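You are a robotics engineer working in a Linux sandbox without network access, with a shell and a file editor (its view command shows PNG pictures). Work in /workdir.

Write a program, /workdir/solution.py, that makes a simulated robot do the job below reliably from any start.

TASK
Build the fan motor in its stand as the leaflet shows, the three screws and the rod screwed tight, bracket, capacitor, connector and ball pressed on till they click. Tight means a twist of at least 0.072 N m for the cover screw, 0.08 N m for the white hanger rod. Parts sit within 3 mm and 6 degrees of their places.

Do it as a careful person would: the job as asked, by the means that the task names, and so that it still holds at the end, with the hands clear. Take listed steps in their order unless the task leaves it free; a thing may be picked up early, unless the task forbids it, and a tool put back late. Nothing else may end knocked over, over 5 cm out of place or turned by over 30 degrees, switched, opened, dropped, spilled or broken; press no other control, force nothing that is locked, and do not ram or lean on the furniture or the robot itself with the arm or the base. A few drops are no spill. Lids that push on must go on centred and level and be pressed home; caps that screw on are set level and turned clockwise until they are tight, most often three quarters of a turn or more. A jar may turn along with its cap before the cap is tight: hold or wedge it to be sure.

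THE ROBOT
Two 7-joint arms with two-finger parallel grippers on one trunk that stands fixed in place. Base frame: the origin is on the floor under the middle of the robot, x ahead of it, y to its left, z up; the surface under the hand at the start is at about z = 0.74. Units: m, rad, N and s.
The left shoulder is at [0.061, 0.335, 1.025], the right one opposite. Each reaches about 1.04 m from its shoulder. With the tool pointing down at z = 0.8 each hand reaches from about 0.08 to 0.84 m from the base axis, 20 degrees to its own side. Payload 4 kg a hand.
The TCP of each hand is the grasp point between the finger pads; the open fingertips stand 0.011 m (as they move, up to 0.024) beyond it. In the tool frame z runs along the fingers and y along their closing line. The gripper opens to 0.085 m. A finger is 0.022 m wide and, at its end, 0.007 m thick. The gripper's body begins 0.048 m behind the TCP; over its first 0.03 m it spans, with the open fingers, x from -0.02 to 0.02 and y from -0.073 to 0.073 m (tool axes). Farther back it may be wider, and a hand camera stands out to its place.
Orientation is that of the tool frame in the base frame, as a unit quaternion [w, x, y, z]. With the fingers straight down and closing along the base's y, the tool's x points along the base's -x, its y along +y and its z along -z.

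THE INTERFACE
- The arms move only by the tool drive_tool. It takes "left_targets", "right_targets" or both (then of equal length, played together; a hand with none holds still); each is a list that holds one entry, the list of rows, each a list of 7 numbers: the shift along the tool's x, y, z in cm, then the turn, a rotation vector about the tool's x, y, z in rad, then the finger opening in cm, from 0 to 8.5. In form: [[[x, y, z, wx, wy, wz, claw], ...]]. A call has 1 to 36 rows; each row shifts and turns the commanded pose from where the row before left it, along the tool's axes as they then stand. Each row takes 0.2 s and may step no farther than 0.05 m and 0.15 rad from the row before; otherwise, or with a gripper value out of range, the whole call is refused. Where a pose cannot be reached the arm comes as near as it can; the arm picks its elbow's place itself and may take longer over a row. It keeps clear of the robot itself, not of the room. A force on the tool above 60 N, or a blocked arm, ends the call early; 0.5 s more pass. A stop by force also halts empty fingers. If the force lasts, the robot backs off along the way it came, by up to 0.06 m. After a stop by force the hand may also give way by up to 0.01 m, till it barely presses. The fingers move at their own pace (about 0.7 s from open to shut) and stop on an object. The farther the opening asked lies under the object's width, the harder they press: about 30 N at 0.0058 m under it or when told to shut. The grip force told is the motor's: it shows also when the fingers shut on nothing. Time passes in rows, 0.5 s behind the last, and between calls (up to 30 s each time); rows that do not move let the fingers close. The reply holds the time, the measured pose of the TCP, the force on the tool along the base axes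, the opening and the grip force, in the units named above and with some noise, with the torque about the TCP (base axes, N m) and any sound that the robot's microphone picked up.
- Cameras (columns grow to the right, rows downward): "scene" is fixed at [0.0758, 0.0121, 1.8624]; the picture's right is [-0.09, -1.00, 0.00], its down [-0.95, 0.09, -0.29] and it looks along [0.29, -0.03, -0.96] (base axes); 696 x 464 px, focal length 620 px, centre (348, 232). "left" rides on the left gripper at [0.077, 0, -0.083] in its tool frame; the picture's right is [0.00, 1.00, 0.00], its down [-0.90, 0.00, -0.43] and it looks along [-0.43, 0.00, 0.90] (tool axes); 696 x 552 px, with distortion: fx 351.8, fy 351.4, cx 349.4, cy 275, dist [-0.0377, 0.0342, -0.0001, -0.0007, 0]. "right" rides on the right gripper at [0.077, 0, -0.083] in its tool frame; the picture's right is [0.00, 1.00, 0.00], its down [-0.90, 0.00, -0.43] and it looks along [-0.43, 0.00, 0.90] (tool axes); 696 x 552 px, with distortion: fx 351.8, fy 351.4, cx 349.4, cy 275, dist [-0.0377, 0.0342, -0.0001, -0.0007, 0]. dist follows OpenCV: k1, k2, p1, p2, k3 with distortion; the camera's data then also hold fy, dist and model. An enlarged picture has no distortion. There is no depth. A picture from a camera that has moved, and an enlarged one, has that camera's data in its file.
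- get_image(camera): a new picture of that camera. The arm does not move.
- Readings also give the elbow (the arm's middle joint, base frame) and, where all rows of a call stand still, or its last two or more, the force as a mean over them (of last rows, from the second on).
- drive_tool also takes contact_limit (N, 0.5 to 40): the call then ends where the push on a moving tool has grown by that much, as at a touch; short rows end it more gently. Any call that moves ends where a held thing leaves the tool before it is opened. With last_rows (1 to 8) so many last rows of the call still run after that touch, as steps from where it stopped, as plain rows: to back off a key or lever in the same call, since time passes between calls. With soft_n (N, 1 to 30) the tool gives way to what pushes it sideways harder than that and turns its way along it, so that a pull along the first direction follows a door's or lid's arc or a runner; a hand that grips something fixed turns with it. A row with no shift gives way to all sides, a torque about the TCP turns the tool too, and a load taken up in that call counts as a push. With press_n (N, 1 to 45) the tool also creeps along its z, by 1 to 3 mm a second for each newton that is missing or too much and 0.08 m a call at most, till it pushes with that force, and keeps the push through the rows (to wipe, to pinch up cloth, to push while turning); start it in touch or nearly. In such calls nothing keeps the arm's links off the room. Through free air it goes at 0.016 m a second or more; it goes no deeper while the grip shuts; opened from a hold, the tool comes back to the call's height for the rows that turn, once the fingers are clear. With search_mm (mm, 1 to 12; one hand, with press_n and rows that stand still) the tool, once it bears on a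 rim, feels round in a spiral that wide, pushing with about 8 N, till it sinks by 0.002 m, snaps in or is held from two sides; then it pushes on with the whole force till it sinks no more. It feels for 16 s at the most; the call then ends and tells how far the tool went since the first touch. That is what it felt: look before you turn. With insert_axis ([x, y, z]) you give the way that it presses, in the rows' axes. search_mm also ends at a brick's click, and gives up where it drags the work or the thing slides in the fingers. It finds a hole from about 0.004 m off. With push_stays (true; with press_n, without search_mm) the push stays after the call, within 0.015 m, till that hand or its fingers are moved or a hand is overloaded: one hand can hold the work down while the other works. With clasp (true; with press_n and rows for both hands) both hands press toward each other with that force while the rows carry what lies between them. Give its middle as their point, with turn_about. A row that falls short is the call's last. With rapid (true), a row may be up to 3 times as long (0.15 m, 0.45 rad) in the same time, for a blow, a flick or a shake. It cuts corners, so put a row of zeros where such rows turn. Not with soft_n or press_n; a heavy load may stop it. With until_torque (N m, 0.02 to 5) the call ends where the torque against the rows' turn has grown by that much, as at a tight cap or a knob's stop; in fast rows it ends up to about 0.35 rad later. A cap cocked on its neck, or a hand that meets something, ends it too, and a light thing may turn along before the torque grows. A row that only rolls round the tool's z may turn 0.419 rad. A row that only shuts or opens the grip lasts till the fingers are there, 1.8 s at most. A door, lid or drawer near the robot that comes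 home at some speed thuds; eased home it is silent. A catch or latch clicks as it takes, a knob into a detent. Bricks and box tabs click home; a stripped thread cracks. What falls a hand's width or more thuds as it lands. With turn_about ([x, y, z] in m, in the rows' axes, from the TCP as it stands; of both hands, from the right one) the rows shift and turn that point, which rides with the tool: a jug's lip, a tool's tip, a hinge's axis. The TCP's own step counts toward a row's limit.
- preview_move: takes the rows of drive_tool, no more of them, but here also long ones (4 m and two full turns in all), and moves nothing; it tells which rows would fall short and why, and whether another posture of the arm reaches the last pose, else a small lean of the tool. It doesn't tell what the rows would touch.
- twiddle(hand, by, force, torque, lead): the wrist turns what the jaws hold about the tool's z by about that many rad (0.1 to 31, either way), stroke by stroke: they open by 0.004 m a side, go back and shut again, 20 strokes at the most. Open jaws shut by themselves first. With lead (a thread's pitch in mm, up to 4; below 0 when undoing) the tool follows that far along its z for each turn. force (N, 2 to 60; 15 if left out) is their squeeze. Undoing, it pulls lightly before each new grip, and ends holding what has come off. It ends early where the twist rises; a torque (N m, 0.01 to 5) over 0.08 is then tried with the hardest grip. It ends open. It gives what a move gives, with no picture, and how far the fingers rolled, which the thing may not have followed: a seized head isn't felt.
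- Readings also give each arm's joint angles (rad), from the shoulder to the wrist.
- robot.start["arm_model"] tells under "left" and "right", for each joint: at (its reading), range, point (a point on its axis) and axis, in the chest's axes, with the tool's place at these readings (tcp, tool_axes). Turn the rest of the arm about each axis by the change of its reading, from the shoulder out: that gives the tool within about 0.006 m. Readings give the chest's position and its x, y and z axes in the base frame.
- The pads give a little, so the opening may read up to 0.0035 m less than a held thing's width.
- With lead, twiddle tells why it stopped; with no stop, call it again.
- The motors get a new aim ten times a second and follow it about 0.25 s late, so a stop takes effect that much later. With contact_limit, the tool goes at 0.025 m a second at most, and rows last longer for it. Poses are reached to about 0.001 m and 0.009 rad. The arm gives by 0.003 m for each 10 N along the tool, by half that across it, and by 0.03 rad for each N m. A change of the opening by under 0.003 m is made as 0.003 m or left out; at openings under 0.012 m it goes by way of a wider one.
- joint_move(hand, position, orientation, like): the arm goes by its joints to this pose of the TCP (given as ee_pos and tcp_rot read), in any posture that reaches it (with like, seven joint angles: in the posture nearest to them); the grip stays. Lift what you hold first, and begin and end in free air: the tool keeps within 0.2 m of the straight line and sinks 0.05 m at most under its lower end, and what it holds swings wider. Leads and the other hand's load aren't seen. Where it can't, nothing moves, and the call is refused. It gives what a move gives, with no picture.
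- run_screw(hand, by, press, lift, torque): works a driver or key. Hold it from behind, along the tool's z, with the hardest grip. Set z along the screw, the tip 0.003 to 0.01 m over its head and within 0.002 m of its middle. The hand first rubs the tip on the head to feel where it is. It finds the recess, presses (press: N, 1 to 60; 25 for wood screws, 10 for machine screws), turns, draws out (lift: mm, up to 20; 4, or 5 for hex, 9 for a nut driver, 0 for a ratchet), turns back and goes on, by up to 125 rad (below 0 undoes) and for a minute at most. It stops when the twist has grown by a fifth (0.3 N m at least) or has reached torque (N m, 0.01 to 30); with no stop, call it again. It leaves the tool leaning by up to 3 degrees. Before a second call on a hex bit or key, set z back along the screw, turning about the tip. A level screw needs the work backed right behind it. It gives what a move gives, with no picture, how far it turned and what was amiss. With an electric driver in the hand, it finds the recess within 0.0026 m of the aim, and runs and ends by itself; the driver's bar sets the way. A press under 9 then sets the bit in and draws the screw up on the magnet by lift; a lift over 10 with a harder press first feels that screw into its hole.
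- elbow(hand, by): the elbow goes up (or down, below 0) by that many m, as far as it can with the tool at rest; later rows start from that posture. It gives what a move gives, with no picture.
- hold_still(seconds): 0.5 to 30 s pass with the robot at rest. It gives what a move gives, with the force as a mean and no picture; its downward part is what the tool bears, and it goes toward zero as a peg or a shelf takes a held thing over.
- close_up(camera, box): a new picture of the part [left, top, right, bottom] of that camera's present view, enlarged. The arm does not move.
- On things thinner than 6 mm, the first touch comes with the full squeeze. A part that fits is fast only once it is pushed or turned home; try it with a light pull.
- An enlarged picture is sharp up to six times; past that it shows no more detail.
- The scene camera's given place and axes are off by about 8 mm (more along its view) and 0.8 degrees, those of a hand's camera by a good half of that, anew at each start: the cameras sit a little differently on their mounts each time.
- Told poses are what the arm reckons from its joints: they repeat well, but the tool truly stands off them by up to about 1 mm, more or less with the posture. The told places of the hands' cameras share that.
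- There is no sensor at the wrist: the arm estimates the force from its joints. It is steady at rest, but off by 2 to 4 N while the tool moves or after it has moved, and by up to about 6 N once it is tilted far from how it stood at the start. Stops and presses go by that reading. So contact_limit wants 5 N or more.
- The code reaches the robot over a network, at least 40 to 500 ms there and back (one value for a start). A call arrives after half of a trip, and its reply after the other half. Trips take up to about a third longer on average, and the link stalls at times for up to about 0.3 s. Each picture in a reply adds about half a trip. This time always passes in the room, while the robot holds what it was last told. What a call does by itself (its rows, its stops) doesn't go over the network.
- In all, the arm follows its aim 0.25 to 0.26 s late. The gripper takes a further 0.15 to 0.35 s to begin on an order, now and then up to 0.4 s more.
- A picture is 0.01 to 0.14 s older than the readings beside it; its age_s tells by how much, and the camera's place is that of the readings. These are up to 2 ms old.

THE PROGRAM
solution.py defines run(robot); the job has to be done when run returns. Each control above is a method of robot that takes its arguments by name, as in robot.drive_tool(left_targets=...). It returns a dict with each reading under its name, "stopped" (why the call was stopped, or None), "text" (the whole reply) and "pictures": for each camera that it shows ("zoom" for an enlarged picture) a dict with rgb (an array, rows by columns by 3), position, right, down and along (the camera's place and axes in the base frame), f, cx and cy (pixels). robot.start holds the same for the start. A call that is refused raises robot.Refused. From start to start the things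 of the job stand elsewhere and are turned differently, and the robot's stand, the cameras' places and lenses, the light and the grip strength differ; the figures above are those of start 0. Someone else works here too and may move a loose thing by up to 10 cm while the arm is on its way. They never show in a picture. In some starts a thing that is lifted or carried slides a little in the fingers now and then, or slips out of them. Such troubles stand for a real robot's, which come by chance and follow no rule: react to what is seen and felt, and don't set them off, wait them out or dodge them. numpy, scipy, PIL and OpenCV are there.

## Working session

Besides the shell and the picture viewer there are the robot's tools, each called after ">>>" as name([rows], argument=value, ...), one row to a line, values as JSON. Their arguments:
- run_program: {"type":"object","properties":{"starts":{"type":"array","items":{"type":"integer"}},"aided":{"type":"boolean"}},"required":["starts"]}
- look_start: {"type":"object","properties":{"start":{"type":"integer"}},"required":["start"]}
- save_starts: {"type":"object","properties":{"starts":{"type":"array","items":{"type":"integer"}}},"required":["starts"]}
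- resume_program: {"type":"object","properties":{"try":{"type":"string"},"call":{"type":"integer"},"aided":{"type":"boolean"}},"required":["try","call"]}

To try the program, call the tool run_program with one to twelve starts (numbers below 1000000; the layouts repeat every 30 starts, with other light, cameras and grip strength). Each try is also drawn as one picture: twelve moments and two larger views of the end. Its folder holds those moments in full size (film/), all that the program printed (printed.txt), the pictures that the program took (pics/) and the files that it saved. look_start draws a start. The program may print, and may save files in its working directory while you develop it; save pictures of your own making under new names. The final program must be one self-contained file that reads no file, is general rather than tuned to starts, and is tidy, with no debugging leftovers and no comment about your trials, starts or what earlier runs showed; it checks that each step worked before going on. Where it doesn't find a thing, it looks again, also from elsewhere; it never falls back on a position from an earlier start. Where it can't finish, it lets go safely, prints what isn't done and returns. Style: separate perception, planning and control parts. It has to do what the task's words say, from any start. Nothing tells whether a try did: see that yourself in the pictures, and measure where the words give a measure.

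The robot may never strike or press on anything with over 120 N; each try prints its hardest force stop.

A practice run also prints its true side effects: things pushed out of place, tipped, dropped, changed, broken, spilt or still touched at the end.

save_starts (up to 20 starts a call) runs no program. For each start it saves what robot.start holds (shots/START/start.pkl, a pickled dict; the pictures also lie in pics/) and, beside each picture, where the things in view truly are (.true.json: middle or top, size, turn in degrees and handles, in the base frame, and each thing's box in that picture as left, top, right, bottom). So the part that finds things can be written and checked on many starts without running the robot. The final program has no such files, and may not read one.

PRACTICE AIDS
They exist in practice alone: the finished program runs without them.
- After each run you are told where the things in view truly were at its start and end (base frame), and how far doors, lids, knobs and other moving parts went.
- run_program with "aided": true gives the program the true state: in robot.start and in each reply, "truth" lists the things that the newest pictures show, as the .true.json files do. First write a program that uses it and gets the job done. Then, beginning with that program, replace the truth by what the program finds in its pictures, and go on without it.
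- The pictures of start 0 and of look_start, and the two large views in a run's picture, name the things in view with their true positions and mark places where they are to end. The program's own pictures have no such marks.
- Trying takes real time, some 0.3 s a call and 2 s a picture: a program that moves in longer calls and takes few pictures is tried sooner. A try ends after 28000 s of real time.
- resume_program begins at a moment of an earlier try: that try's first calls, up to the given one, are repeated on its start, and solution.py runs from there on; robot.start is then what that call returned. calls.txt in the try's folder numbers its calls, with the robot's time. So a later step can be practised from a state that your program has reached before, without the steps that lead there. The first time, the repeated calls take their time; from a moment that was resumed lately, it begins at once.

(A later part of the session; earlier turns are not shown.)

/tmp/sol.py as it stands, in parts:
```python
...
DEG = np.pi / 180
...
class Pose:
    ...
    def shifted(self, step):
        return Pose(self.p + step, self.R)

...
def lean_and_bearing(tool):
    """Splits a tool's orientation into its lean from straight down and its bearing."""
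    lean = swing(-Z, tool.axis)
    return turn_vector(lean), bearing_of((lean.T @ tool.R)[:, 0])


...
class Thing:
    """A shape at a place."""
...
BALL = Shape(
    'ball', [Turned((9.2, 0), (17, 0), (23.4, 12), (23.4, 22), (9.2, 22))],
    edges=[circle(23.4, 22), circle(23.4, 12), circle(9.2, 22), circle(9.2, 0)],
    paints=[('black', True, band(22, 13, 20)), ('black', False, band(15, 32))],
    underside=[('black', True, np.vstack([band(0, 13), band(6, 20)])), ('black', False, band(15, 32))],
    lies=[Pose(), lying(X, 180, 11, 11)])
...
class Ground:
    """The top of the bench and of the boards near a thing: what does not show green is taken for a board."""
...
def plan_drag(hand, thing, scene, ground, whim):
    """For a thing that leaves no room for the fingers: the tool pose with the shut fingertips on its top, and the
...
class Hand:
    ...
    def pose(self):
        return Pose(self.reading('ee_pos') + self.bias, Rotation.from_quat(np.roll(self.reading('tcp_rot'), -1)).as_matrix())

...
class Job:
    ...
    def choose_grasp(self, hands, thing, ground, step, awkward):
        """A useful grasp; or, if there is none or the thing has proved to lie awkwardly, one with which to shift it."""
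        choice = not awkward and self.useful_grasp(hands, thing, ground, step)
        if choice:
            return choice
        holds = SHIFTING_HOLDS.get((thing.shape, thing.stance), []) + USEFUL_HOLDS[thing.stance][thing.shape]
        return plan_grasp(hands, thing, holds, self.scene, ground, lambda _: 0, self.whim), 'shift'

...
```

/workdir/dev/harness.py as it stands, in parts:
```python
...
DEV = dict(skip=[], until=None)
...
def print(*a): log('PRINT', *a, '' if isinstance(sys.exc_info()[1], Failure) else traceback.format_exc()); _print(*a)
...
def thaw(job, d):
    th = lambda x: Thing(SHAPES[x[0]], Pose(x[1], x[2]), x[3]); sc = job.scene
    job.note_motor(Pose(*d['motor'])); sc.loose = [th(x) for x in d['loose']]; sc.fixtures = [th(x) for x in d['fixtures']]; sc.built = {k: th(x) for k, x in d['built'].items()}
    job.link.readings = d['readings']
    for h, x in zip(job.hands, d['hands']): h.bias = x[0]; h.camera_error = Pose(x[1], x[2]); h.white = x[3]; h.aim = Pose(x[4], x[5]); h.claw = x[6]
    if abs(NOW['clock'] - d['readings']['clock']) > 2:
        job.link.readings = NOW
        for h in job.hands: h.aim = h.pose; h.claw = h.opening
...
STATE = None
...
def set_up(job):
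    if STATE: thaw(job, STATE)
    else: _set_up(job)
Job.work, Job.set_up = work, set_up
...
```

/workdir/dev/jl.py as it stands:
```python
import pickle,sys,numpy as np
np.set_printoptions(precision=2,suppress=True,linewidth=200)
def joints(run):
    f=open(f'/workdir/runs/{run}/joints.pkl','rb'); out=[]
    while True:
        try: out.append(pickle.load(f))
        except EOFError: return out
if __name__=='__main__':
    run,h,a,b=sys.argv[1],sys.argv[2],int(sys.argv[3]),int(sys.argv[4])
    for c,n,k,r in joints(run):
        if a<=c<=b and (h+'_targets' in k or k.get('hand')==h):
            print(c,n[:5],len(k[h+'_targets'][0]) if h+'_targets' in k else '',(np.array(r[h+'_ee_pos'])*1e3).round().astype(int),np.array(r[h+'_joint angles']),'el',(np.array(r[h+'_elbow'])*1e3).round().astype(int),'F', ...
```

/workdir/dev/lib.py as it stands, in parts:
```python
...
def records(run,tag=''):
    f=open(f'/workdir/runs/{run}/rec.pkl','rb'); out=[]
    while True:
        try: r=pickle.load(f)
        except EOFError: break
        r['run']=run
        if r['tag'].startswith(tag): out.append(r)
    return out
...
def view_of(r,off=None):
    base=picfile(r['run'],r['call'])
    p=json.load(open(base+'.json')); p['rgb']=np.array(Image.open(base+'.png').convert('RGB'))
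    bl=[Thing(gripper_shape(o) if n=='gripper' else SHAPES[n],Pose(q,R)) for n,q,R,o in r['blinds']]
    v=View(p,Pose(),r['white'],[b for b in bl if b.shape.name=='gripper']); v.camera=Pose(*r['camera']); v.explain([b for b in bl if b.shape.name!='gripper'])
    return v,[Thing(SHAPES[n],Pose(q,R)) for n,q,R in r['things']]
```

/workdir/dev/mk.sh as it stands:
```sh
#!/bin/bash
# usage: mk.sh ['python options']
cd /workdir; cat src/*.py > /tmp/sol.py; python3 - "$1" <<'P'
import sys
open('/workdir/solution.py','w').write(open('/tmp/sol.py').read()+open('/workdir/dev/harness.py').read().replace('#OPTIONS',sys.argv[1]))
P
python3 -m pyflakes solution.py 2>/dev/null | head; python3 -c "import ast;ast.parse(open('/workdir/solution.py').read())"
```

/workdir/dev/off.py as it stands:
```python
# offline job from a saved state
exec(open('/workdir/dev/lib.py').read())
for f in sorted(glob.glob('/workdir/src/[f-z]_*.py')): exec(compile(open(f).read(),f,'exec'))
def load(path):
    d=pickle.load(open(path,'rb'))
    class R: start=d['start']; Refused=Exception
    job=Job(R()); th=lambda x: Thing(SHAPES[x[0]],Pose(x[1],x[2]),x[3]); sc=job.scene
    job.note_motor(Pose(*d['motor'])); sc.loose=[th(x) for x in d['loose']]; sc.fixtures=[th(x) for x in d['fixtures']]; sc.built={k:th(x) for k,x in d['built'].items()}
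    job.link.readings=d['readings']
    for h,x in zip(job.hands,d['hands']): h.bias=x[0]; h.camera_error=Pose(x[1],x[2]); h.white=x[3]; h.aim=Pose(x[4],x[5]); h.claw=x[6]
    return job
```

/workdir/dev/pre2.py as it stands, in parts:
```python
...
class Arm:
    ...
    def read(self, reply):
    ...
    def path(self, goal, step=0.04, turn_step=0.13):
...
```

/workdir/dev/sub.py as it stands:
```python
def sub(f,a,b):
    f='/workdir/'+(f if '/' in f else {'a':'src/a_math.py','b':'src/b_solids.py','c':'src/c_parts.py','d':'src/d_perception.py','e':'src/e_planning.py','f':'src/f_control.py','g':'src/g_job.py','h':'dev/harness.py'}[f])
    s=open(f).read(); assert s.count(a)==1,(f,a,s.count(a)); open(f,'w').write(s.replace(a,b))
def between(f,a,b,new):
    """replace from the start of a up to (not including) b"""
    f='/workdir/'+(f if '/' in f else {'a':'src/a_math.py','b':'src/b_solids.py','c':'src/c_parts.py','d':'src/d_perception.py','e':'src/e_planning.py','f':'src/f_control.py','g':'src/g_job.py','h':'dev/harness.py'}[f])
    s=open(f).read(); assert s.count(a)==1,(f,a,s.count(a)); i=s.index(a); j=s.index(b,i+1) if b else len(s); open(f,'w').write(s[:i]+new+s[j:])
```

```bash
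cd /workdir; r=$(ls runs | tail -1); echo $r; W=190 dev/lg $r 0 2000 "sank|hover" | head -40
```

```text
033_start36
 356 710 resumed (np.float64(0.004000000000000115), '/workdir/runs/032_start36/state_0356.pkl')
 356 710 ===== screw 2 cpu 1 00:40
 362 717 examined right screw q 0.67 (341.4 -359.3 751.7) tilt 81.0 yaw 30.7 moved (0.9 -1.6 0.0) truth d(-0.6 -0.3 0.7) t81 y-90.0
 362 717 grasp pass right in footing (-13.0 0.0 24.6) lean 0 tilt 0 roll 38 open 19.00
 366 723 hover (0.9 0.2 0.0) edge 0.45
 368 726 sank right left 1.90 at (330.5 -365.9 771.9)
 370 729 picked opening 4.10 in hand (2.7 0.0 22.9) grip 40.00
 373 740 !! elbow ['elbow']
 378 746 spotted (-1.2 1.2 1.2) [ 2.3 1.2 -1. ] [0.85, 0.67] truth d(-0.7 1.2 0.2) t39 y-51.0
 386 758 !! elbow ['elbow']
 387 764 passed; in hand (-0.3 0.0 37.0) opening 8.90
 390 769 !! elbow ['elbow']
 399 791 regard screw shift (0.7 -0.7 0.0) turn 0.0 edges [0.53, 0.33] spot (0.6 -0.1 -0.1) (-0.9 1.2 0.0) q 0.53 eye 173 truth d(-0.9 0.7 1.2) t2 y-27.0
 399 791 remeasured upper cover (0.3 1.3 0) yaw 0.2 edges [0.21]
 402 796 sank left left 12.50 at (427.7 24.3 818.2)
 402 796 over seat 4.50
 409 806 sank left left 11.90 at (427.8 25.5 824.4)
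 410 806 gauged 3.90
 415 813 sank left left -0.20 at (422.8 22.0 818.5)
 417 819 !! elbow ['elbow']
 419 829 !! elbow ['elbow']
 421 838 !! elbow ['elbow']
 423 847 !! elbow ['elbow']
 425 856 !! elbow ['elbow']
 427 866 !! elbow ['elbow']
 429 875 !! elbow ['elbow']
 431 884 !! elbow ['elbow']
 433 894 !! elbow ['elbow']
 435 903 !! elbow ['elbow']
 437 912 !! elbow ['elbow']
 439 922 !! elbow ['elbow']
 441 931 !! elbow ['elbow']
 442 932 wound 6.32 first 390 last 210 
 448 941 sank left left 0.80 at (424.0 28.1 816.0)
 451 946 nipped True 
 454 949 likeness 0.99
 457 956 !! elbow ['elbow']
 460 960 sank left left 7.40 at (428.3 25.8 819.9)
 461 961 gauged -0.60
 461 961 end cpu 3
```

```bash
cd /workdir; python3 dev/jl.py 033_start36 right 370 400 | cut -c1-150; python3 dev/jl.py 033_start36 left 412 422 | cut -c1-150; for r in runs/032_*; do echo $r $(grep -c "elbow" $r/log.txt) $(head -1 $r/log.txt >/dev/null; grep "=====" $r/log.txt | awk '{print $NF}' | tr '\n' ' '); done
```

```text
370 drive 5 [ 331 -366  804] [-0.22  0.42 -0.11  2.39  0.14  0.34  0.53] el [ 225 -373 1409] F [ 1 -2 -1] o4.1
371 drive 1 [ 331 -366  830] [-0.25  0.34 -0.14  2.36  0.11  0.45  0.55] el [ 193 -370 1422] F [ 0  0 -1] o4.1
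372 drive 17 [368 134 830] [ 0.19  0.87 -0.77  1.98  0.07 -0.    0.88] el [ 374 -276 1300] F [-2 -1  0] o4.1
373 elbow  [368 134 830] [ 0.2   0.87 -0.77  1.98  0.08 -0.    0.87] el [ 373 -275 1301] F [-2 -1  1] o4.1
383 drive 2 [369 134 830] [ 0.19  0.87 -0.77  1.98  0.08 -0.    0.87] el [ 373 -276 1300] F [-2 -1  1] o12.7
384 drive 2 [368 101 868] [ 0.06  0.78 -0.86  2.03  0.08  0.08  0.87] el [ 353 -320 1327] F [-3  0  0] o12.7
385 drive 7 [ 368  101 1061] [-0.15  0.47 -1.14  1.75 -0.06  0.63  0.79] el [ 242 -368 1403] F [-1 -1  1] o12.7
386 elbow  [ 368  101 1061] [ 0.18  0.3  -0.58  1.76 -0.56  0.71  1.21] el [ 180 -314 1428] F [ 0 -1  1] o12.7
387 drive 24 [ 330 -553 1060] [-0.53  0.1   0.18  1.71 -0.02  1.34  0.02] el [  96 -358 1443] F [0 1 0] o12.7
392 drive 24 [ 320 -198 1060] [ 0.16 -0.26 -0.23  2.07 -0.07  1.02  1.8 ] el [ -48 -353 1431] F [ 1 -2  0] o60.8
393 drive 12 [ 315  -26 1060] [ 0.52 -0.02 -0.55  1.94  0.34  0.89  2.33] el [  53 -341 1445] F [ 0 -3 -2] o60.8
394 drive 8 [315 -28 919] [ 0.67  0.22 -0.48  2.24  0.89  0.51  1.69] el [ 134 -279 1436] F [ 0 -2  1] o60.8
396 drive 6 [ 315  -27 1060] [ 0.48 -0.02 -0.58  1.94  0.34  0.88  2.32] el [  51 -342 1445] F [ 0 -2 -1] o60.8
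397 drive 24 [ 325 -381 1060] [-0.29 -0.18  0.02  1.98 -0.1   1.22  1.03] el [ -12 -314 1439] F [2 0 1] o60.8
398 drive 12 [ 329 -553 1060] [-0.51  0.1   0.21  1.71 -0.02  1.33  0.03] el [  96 -356 1443] F [ 0 -2  0] o60.8
412 drive 1 [428  26 862] [ 1.03  0.64  0.53  1.68 -0.39  0.93 -1.22] el [ 196  118 1362] F [ 0  0 -2] o15.9
413 drive 5 [423  22 861] [ 0.98  0.62  0.43  1.69 -0.31  0.9  -0.95] el [ 201  129 1367] F [1 0 0] o15.9
414 drive 1 [423  22 835] [ 0.97  0.66  0.41  1.71 -0.33  0.84 -0.93] el [ 211  119 1356] F [-2 -1  0] o15.9
415 drive 7 [423  22 818] [ 0.96  0.69  0.4   1.73 -0.35  0.8  -0.92] el [ 218  113 1349] F [0 0 1] o15.9
416 drive 13 [434  29 817] [ 0.08  0.99 -1.1   1.68  0.98  1.12  1.15] el [ 409  312 1260] F [0 1 0] o15.7
417 elbow  [434  29 817] [ 0.45  0.71 -0.36  1.7   0.33  0.79  1.66] el [ 309  217 1345] F [-1  1  2] o15.7
418 drive 22 [433  29 816] [ 0.13  0.92 -0.95  1.68  0.86  1.03  1.24] el [ 389  295 1285] F [-2  2  2] o15.7
419 elbow  [433  29 816] [ 0.57  0.69 -0.17  1.7   0.15  0.78  1.82] el [ 287  191 1351] F [-2  2  2] o15.7
420 drive 22 [434  29 816] [ 0.13  0.91 -0.94  1.68  0.85  1.02  1.25] el [ 387  294 1287] F [-1  2  0] o15.7
421 elbow  [433  29 817] [ 0.64  0.68 -0.06  1.7   0.05  0.77  1.91] el [ 275  177 1353] F [0 1 2] o15.7
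422 drive 22 [433  29 817] [ 0.09  0.96 -1.05  1.68  0.94  1.09  1.18] el [ 402  307 1269] F [-2  2  2] o15.7
runs/032_start33 48 23:36 23:37 23:38 23:38 23:39 23:39 23:40 23:44 23:49 23:53 23:54 23:54 23:56 23:56 00:01 00:01
runs/032_start34 38 23:37 23:38 23:38 23:39 23:40 23:40 23:41 23:45 23:49 23:54 23:54 23:55 23:57 23:57 00:01 00:02
runs/032_start36 155 23:36 23:37 23:37 23:38 23:38 23:39 23:39 23:44 23:48 23:52 23:54 23:55 23:58
runs/032_start37 48 23:37 23:37 23:38 23:38 23:39 23:39 23:40 23:44 23:48 23:53 23:54 23:54 23:56 23:56 00:00 00:01
runs/032_start39 50 23:37 23:37 23:38 23:39 23:39 23:40 23:40 23:45 23:50 23:55 23:56 23:56 23:58 23:58 00:02 00:03
runs/032_start40 49 23:37 23:37 23:38 23:38 23:39 23:40 23:40 23:44 23:51 23:56 23:56 23:58 23:59 23:59 00:04 00:05
runs/032_start44 2 23:36 23:37 23:37 23:38 23:38 23:39 23:40
runs/032_start47 45 23:37 23:37 23:38 23:38 23:39 23:39 23:40 23:44 23:49 23:54 23:54 23:55 23:56 23:56 00:01 00:01
runs/032_start49 49 23:37 23:37 23:38 23:38 23:39 23:40 23:40 23:45 23:50 23:54 23:55 23:56 23:56 23:57 00:01 00:02
runs/032_start52 48 23:37 23:37 23:38 23:38 23:39 23:39 23:40 23:45 23:49 23:53 23:54 23:55 23:57 23:57 00:01 00:02
```

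```bash
cd /workdir; python3 - <<'P'
import sys; sys.path.insert(0,'dev')
from sub import *
sub('h',"""    if STATE: thaw(job, STATE)
""","""    if STATE: thaw(job, STATE); DEV.get('test', lambda job: 0)(job)
""")
P
dev/mk.sh "DEV['run']='032'
def _t(job):
    if 'start36' in os.getcwd():
        DEV['moves']=1; h=job.hands[1]; log('twisted',h.twisted,h.reading('joint angles'))
        job.travel(h,pointing_down(job.scene.motor.p+[0,-0.3,0.2],0)); log('twisted',h.twisted,h.reading('joint angles')); job.park(h)
        raise KeyboardInterrupt
DEV['test']=_t"
```

```text
(no output)
```

>>> resume_program(try="032_start36", call=398, aided=true)

```text
start 36: the program ran to its end; ended at 811 s after 9 calls; force stops 0; side effects: cf screw2 is still touched; picture: runs/034_start36/film.png
truly, at the start (base frame, m): ball bearing middle [0.338, 0.113, 0.753], turned -90.0 degrees; rotor ring middle [0.403, 0.333, 0.755], turned -90.0 degrees; wound stator middle [0.553, 0.333, 0.802], turned -90.0 degrees; brass spacer middle [0.289, 0.379, 0.745], turned 70.0 degrees; ball bearing middle [0.338, 0.183, 0.753], turned -90.0 degrees; upper motor cover middle [0.517, 0.168, 0.766], turned -90.0 degrees; black collar middle [0.333, -0.415, 0.757], turned 94.0 degrees; white bell cover middle [0.563, -0.228, 0.783], turned -90.0 degrees; cover screw middle [0.338, -0.198, 0.758], turned -90.0 degrees; cover screw middle [0.371, -0.435, 0.752], turned -144.0 degrees; cover screw middle [0.342, -0.359, 0.752], turned -147.0 degrees; clip bracket middle [0.463, -0.218, 0.755], turned -90.0 degrees; black box capacitor middle [0.328, -0.307, 0.756], turned 5.0 degrees; blue connector middle [0.499, -0.398, 0.757], turned 32.0 degrees; white hanger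 rod middle [0.578, -0.333, 0.807], turned -90.0 degrees; black hanger ball middle [0.562, -0.419, 0.759], turned -109.0 degrees
truly, at the end (base frame, m): wound stator middle [0.468, -0.042, 0.812], turned -30.0 degrees; upper motor cover middle [0.464, -0.034, 0.8], turned 30.0 degrees; black collar middle [0.333, -0.415, 0.757], turned 94.0 degrees; white bell cover middle [0.563, -0.228, 0.783], turned -90.0 degrees; cover screw middle [0.37, -0.435, 0.751], turned 159.0 degrees; cover screw middle [0.427, 0.025, 0.816], turned 18.0 degrees; clip bracket middle [0.463, -0.218, 0.755], turned -90.0 degrees; black box capacitor middle [0.328, -0.307, 0.756], turned 4.0 degrees; blue connector middle [0.499, -0.398, 0.757], turned 32.0 degrees; white hanger rod middle [0.578, -0.333, 0.807], turned -90.0 degrees; black hanger ball middle [0.562, -0.419, 0.759], turned -109.0 degrees; lower motor cover middle [0.478, -0.042, 0.766], turned -90.0 degrees; motor stand middle [0.468, -0.043, 0.759], turned -90.0 degrees; motor parts board middle [0.463, 0.248, 0.75], turned -90.0 degrees; fan motor leaflet middle [0.769, 0.038, 0.873], turned -92.0 degrees; yellow screwdriver middle [0.396, -0.303, 0.768], turned 90.0 degrees
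```

```bash
cd /workdir; r=$(ls runs | tail -1); echo $r; W=190 dev/lg $r 0 2000 "sank|hover" | head -40
```

```text
034_start36
 356 782 resumed (np.float64(75.83899999999997), '/workdir/runs/032_start36/state_0356.pkl')
 356 782 twisted True [ 0.4 0.2 1.4 1.7 2.9 -1.4 -2.9]
 357 783 moved right (329.3 -551.9 1120.1) res (0.1 0.2 0.1) (-0.5 -1.5 0.0)
 358 786 moved right (330.0 -352.7 1120.0) res (-0.3 0.1 -0.1) (-2.1 -1.9 -1.3)
 358 786 swung right (329.7 -352.5 1119.9) [ 1.5 0.4 2.2 1.7 2.8 -1.7 -2.5]
 359 791 moved right (560.2 -558.0 1411.7) res (0 -0.1 0.3) (1.8 0.4 -1.2)
 359 791 swung right (560.2 -558.0 1412.0) [ 1.4 0.5 2.2 1.7 2.6 -0.2 -2.3]
 360 799 moved right (632.4 -380.0 1369.4) res (-0.4 0.2 0.5) (-0.5 -0.8 1.5)
 360 799 swung right (632.0 -379.8 1369.9) [-0.1 -0.1 0. 1.7 0. 0.1 -0. ]
 361 804 moved right (330.0 -352.7 1120.0) res (0.6 -0.4 0.0) (-2.1 -1.9 -1.3)
 361 804 swung right (330.6 -353.0 1120.0) [-0. -0.1 0. 1.7 0. 1.5 -0. ]
 362 806 moved right (467.5 -342.7 1120.0) res (0.3 0.0 -0.1) (0.0 0.0 0)
 363 808 moved right (467.1 -342.7 981.4) res (-0.2 0 0.0) (0.0 -1.6 0)
 363 808 twisted False [-0.1 0.3 -0. 1.7 0. 1.1 0. ]
 364 808 moved right (466.9 -342.7 1060.2) res (-0.3 0 0.3) (0 -4.5 0)
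 365 811 moved right (329.9 -552.9 1060.1) res (-0.1 -0.3 0.2) (-0.5 -1.5 4.3)
 365 811 end cpu 0
```

```bash
cd /workdir; cat > /tmp/t9.py <<'P'
exec(open('/workdir/dev/off.py').read())
job=load('runs/032_start40/state_1075.pkl'); r=[r for r in records('032_start40','examine') if r['at']==1104][0]; v,(t,)=view_of(r)
job.scene.loose=[t]; g=Ground(v,t.middle,job.scene.bench)
for s in range(4):
    job.setbacks=s; tool,way=plan_drag(job.hands[1],t,job.scene,g,job.whim); print(tool.p*1e3,way*1e3,lean_and_bearing(tool)[1]/DEG)
job.setbacks=0; tool,way=plan_drag(job.hands[1],t,job.scene,g,job.whim)
t2=Thing(BALL,t.pose.shifted(way)); job.scene.loose=[t2]; print(job.choose_grasp(job.hands,t2,g,job.steps[-1],False)[1])
P
python3 /tmp/t9.py;  dev/mk.sh "DEV['run']='032'"
```

```text
[ 523.19 -112.88  794.5 ] [ 28.32 -20.57   0.  ] 25.12367736149263
[ 523.19 -112.88  794.5 ] [ 28.32 -20.57   0.  ] 25.12367736149263
[ 523.19 -112.88  794.5 ] [ 28.32 -20.57   0.  ] 25.12367736149263
[ 523.19 -112.88  794.5 ] [ 28.32 -20.57   0.  ] 25.12367736149263
pass
```

>>> resume_program(try="032_start40", call=1098, aided=true)

```text
start 40: the program ran to its end; ended at 2751 s after 144 calls; force stops 0; side effects: none; picture: runs/035_start40/film.png
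truly, at the start (base frame, m): ball bearing middle [0.438, 0.263, 0.753], turned -90.0 degrees; rotor ring middle [0.503, 0.483, 0.755], turned -90.0 degrees; wound stator middle [0.709, 0.517, 0.8], turned -68.0 degrees; brass spacer middle [0.438, 0.398, 0.753], turned -90.0 degrees; ball bearing middle [0.438, 0.333, 0.753], turned -90.0 degrees; upper motor cover middle [0.617, 0.318, 0.766], turned -90.0 degrees; black collar middle [0.56, -0.046, 0.757], turned -159.0 degrees; white bell cover middle [0.663, -0.078, 0.783], turned -90.0 degrees; cover screw middle [0.438, -0.048, 0.758], turned -90.0 degrees; cover screw middle [0.439, -0.178, 0.752], turned 69.0 degrees; cover screw middle [0.426, -0.018, 0.752], turned -2.0 degrees; clip bracket middle [0.413, -0.241, 0.755], turned 13.0 degrees; black box capacitor middle [0.562, -0.135, 0.756], turned 99.0 degrees; blue connector middle [0.571, -0.254, 0.757], turned -141.0 degrees; white hanger rod middle [0.678, -0.183, 0.807], turned -90.0 degrees; black hanger ball middle [0.648, -0.278, 0.759], turned -72.0 degrees
truly, at the end (base frame, m): ball bearing middle [0.569, 0.108, 0.808], turned -25.0 degrees; rotor ring middle [0.569, 0.108, 0.781], turned -72.0 degrees; wound stator middle [0.569, 0.108, 0.812], turned -27.0 degrees; brass spacer middle [0.569, 0.108, 0.798], turned -51.0 degrees; ball bearing middle [0.569, 0.108, 0.763], turned -29.0 degrees; upper motor cover middle [0.578, 0.108, 0.799], turned -90.0 degrees; black collar middle [0.569, 0.108, 0.823], turned -77.0 degrees; white bell cover middle [0.569, 0.109, 0.859], turned -70.0 degrees; cover screw middle [0.647, 0.108, 0.786], turned 79.0 degrees; cover screw middle [0.53, 0.175, 0.786], turned -33.0 degrees; cover screw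 middle [0.53, 0.04, 0.786], turned -68.0 degrees; black box capacitor middle [0.569, 0.134, 0.848], turned -89.0 degrees; blue connector middle [0.569, 0.082, 0.844], turned 91.0 degrees; white hanger rod middle [0.569, 0.108, 0.905], turned -109.0 degrees; black hanger ball middle [0.569, 0.108, 0.958], turned -16.0 degrees; yellow screwdriver middle [0.496, -0.152, 0.768], turned 90.0 degrees
ball: the ball was not where it had been seen
ball: the left hand was stopped: stopped in row 5 (left hand): the held thing left the tool; the commanded pose is now the measured one
```

```bash
cd /workdir; r=$(ls runs | tail -1); echo $r; W=190 dev/lg $r 0 2000 "hover" | head -70
```

```text
035_start40
1075 2463 resumed (np.float64(38.10299999999991), '/workdir/runs/032_start40/state_1075.pkl')
1075 2463 ===== ball cpu 2 01:33
1087 2478 recognised 1 of 1 ball 0.62 522,-113;
1087 2478 PRINT ball: the ball was not where it had been seen 
1093 2485 examined right ball q 0.72 (523.3 -113.1 759.7) tilt 180.0 yaw -116.7 moved (0.4 0.8 0) truth d(0.3 -2.1 0.7) t180 y-115.0
1093 2485 no grasp
1098 2496 sank right left 7.80 at (523.2 -112.1 794.3)
1100 2501 pushed 5 (V([ 2.4, -1.7, 0. ]), V([ 28.3, -20.6, 0. ])) (551.5 -134.2 795.3)
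1101 2502 dragged (537.4 -123.4 759.7)
1107 2508 examined right ball q 0.75 (548.4 -132.4 759.7) tilt 180.0 yaw -93.3 moved (11.0 -9.0 0.0) truth d(0.4 -2.4 0.7) t180 y-115.0
1107 2508 grasp pass right in footing (0.0 0 23.3) lean 0 tilt 0 roll -52 open 60.80
1112 2528 sank right left 0.90 at (548.2 -132.3 772.9)
1114 2532 picked opening 46.80 in hand (-0.5 0 1.4) grip 32.80
1117 2539 !! elbow ['elbow']
1119 2542 !! elbow ['elbow']
1125 2552 spotted (1.7 1.6 0.4) [ 0.2 -0. 0.1] [0.68, 0.6] truth d(1.7 -0.2 1.1) t114 y-102.0
1133 2569 swung right (330.0 -404.7 1060.0) [-0.2 -0.1 0. 1.9 0. 1.3 -0. ]
1133 2569 passed; in hand (-5.9 0 27.4) opening 46.80
1134 2571 !! drive_tool ['heard: thud', 'stopped in row 5 (left hand): the held thing left the tool; the commanded pose is now the measured one']
1134 2571 PRINT ball: the left hand was stopped: stopped in row 5 (left hand): the held thing left the tool; the commanded pose is now the measured one 
1144 2589 recognised 1 of 1 ball 0.77 621,-63;
1150 2595 examined right ball q 0.75 (620.7 -64.2 759.7) tilt 180.0 yaw -108.6 moved (-0.7 -0.4 0.0) truth d(0.7 -2.2 0.7) t180 y-89.0
1150 2595 grasp shift right in footing (0.0 0 23.3) lean 0 tilt 0 roll -25 open 60.80
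1155 2604 sank right left 0.40 at (620.4 -64.5 772.4)
1157 2608 picked opening 46.80 in hand (0.3 0 1.9) grip 32.80
1161 2627 sank right left 12.10 at (623.2 -64.5 772.7)
1163 2630 laid down (623.5 -64.2 759.8) tilt 179.8 yaw 180.0
1169 2637 examined right ball q 0.72 (623.3 -64.4 759.7) tilt 180.0 yaw -113.6 moved (-0.1 -0.2 -0.1) truth d(0.3 -2.4 0.7) t180 y-44.0
1169 2637 grasp pass right in footing (0.0 0 23.3) lean 0 tilt 0 roll -25 open 60.80
1174 2656 sank right left 0.10 at (622.7 -64.3 772.1)
1176 2660 picked opening 45.60 in hand (0.5 0 1.9) grip 32.40
1179 2670 !! elbow ['elbow']
1186 2682 spotted (2.0 2.0 -0.3) [0.4 0.1 0.4] [0.7, 0.61] truth d(1.8 -0.7 -0.1) t105 y-14.0
1194 2699 passed; in hand (-6.4 0 28.3) opening 45.60
1203 2721 regard ball shift (-0.6 1.2 0) turn 0 edges [0.81, 0.61] spot (-0.7 0.9 0) (0.2 -1.0 0.1) q 0.73 eye -149 truth d(-0.3 -1.7 0.7) t1 y-16.0
1203 2721 remeasured rod (-0.1 0.5 0) yaw 0.2 edges [0.81]
1206 2728 sank left left 8.50 at (561.8 103.8 976.3)
1206 2728 over seat 0.50
1207 2730 !! drive_tool ['heard: snap']
1208 2731 pushed 20 0 (562.7 103.6 974.6)
1210 2735 MISSED aim left (562.7 103.6 1004.6) (-1.1 0.2 -4.6) [ 0.7 0.5 0. 1.5 0.6 1. -1.5]
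1217 2744 inspect ball miss (0.1 -0.3 0) [0.87, 0.76] free (-0.2 0.1 -0.8) tilt 0.3 [0.86, 0.84] yaw 0.2 truth d(-0.3 -1.9 0.7) t0 y-16.0
1219 2751 end cpu 43
```

```bash
cd /workdir; for r in 032_start39 032_start40 032_start52; do echo $r; grep -B3 "PRINT.*held thing\|PRINT.*missed" runs/$r/log.txt | grep -v "PRINT.*held\|^--\|hover" | cut -c1-130; done
```

```text
032_start39
 142   306   sank left left -0.10 at (503.0 483.6 834.3) F [-0.2  0.5 -0.1]
 144   310 !! drive_tool ['stopped in row 6 (left hand): the held thing left the tool; the commanded pose is now the measured one'
 146   313 !! drive_tool ['stopped in row 1 (left hand): the held thing left the tool; the commanded pose is now the measured one'
 421   872   sank right left 2.00 at (415.9 -273.8 771.9) F [-0.5 -1.2  4.9]
 423   875 !! drive_tool ['stopped in row 4 (right hand): the held thing left the tool; the commanded pose is now the measured one
 442   900   sank right left 2.20 at (415.9 -273.7 772.1) F [-2.3 -1.4  4.9]
 444   903 !! drive_tool ['stopped in row 4 (right hand): the held thing left the tool; the commanded pose is now the measured one
 924  1905   sank right left -0.20 at (529.0 -183.3 844.0) F [-1.2 -0.9 -0.4]
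 926  1909 picked opening 22.00 in hand (-0.3 0.0 95.7) grip 41.00
 927  1910 !! drive_tool ['stopped in row 5 (right hand): the held thing left the tool; the commanded pose is now the measured one
032_start40
 406   879   sank right left 2.40 at (443.1 -168.7 772.7) F [ 0.6 -1.3  3.5]
 408   882 !! drive_tool ['stopped in row 3 (right hand): the held thing left the tool; the commanded pose is now the measured one
 428   912   sank right left 2.20 at (443.5 -170.7 772.5) F [-0.9 -1.3  5.4]
 430   915 !! drive_tool ['stopped in row 4 (right hand): the held thing left the tool; the commanded pose is now the measured one
 449   945   sank right left 2.20 at (443.5 -172.2 772.5) F [-1.6 -1.6  5.9]
 451   948 !! drive_tool ['stopped in row 4 (right hand): the held thing left the tool; the commanded pose is now the measured one
 479   997   sank left left 3.70 at (439.8 -20.8 774.0) F [ 2.  -0.3 -1.2]
 480   999 !! drive_tool ['stopped in row 2 (left hand): the held thing left the tool; the commanded pose is now the measured one'
 482  1002 PRINT screw 2: the fingers missed the screw 
 794  1772   sank right left -0.40 at (413.6 -242.3 779.2) F [ 1.7 -0.4  1.5]
 796  1775 picked opening 20.70 in hand (-0.3 0.0 30.6) grip 32.80
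 797  1777 !! drive_tool ['stopped in row 5 (right hand): the held thing left the tool; the commanded pose is now the measured one
 816  1804   sank right left 0.20 at (411.6 -231.3 779.8) F [-0.3  0.   0.9]
 818  1807 picked opening 20.70 in hand (-0.1 0.0 31.5) grip 32.60
 820  1811 !! drive_tool ['heard: thud', 'stopped in row 5 (right hand): the held thing left the tool; the commanded pose is now t
1086  2444   sank right left -0.70 at (645.7 -280.5 777.0) F [ 0.3 -1.5  1.6]
1088  2448 picked opening 45.60 in hand (-2.1 0.0 29.1) grip 32.20
1090  2452 !! drive_tool ['heard: thud', 'stopped in row 7 (right hand): the held thing left the tool; the commanded pose is now t
032_start52
 509  1052   sank right left 0.70 at (446.0 -283.9 775.4) F [-1.6  0.6  0.4]
 511  1055 picked opening 8.70 in hand (-8.1 0.0 26.9) grip 36.60
 514  1062 !! drive_tool ['stopped in row 2 (right hand): the held thing left the tool; the commanded pose is now the measured one
 737  1506   sank right left -0.30 at (578.0 -296.5 773.6) F [-1.5  0.3  1.3]
 739  1510 picked opening 33.90 in hand (10.9 0.0 35.2) grip 36.40
 741  1514 !! drive_tool ['stopped in row 11 (right hand): the held thing left the tool; the commanded pose is now the measured on
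 762  1549   sank right left 0.00 at (582.8 -261.6 776.1) F [-0.3  0.3  1.4]
 764  1552 picked opening 33.90 in hand (-13.3 0.0 33.2) grip 36.90
 766  1558 !! drive_tool ['stopped in row 22 (right hand): the held thing left the tool; the commanded pose is now the measured on
```

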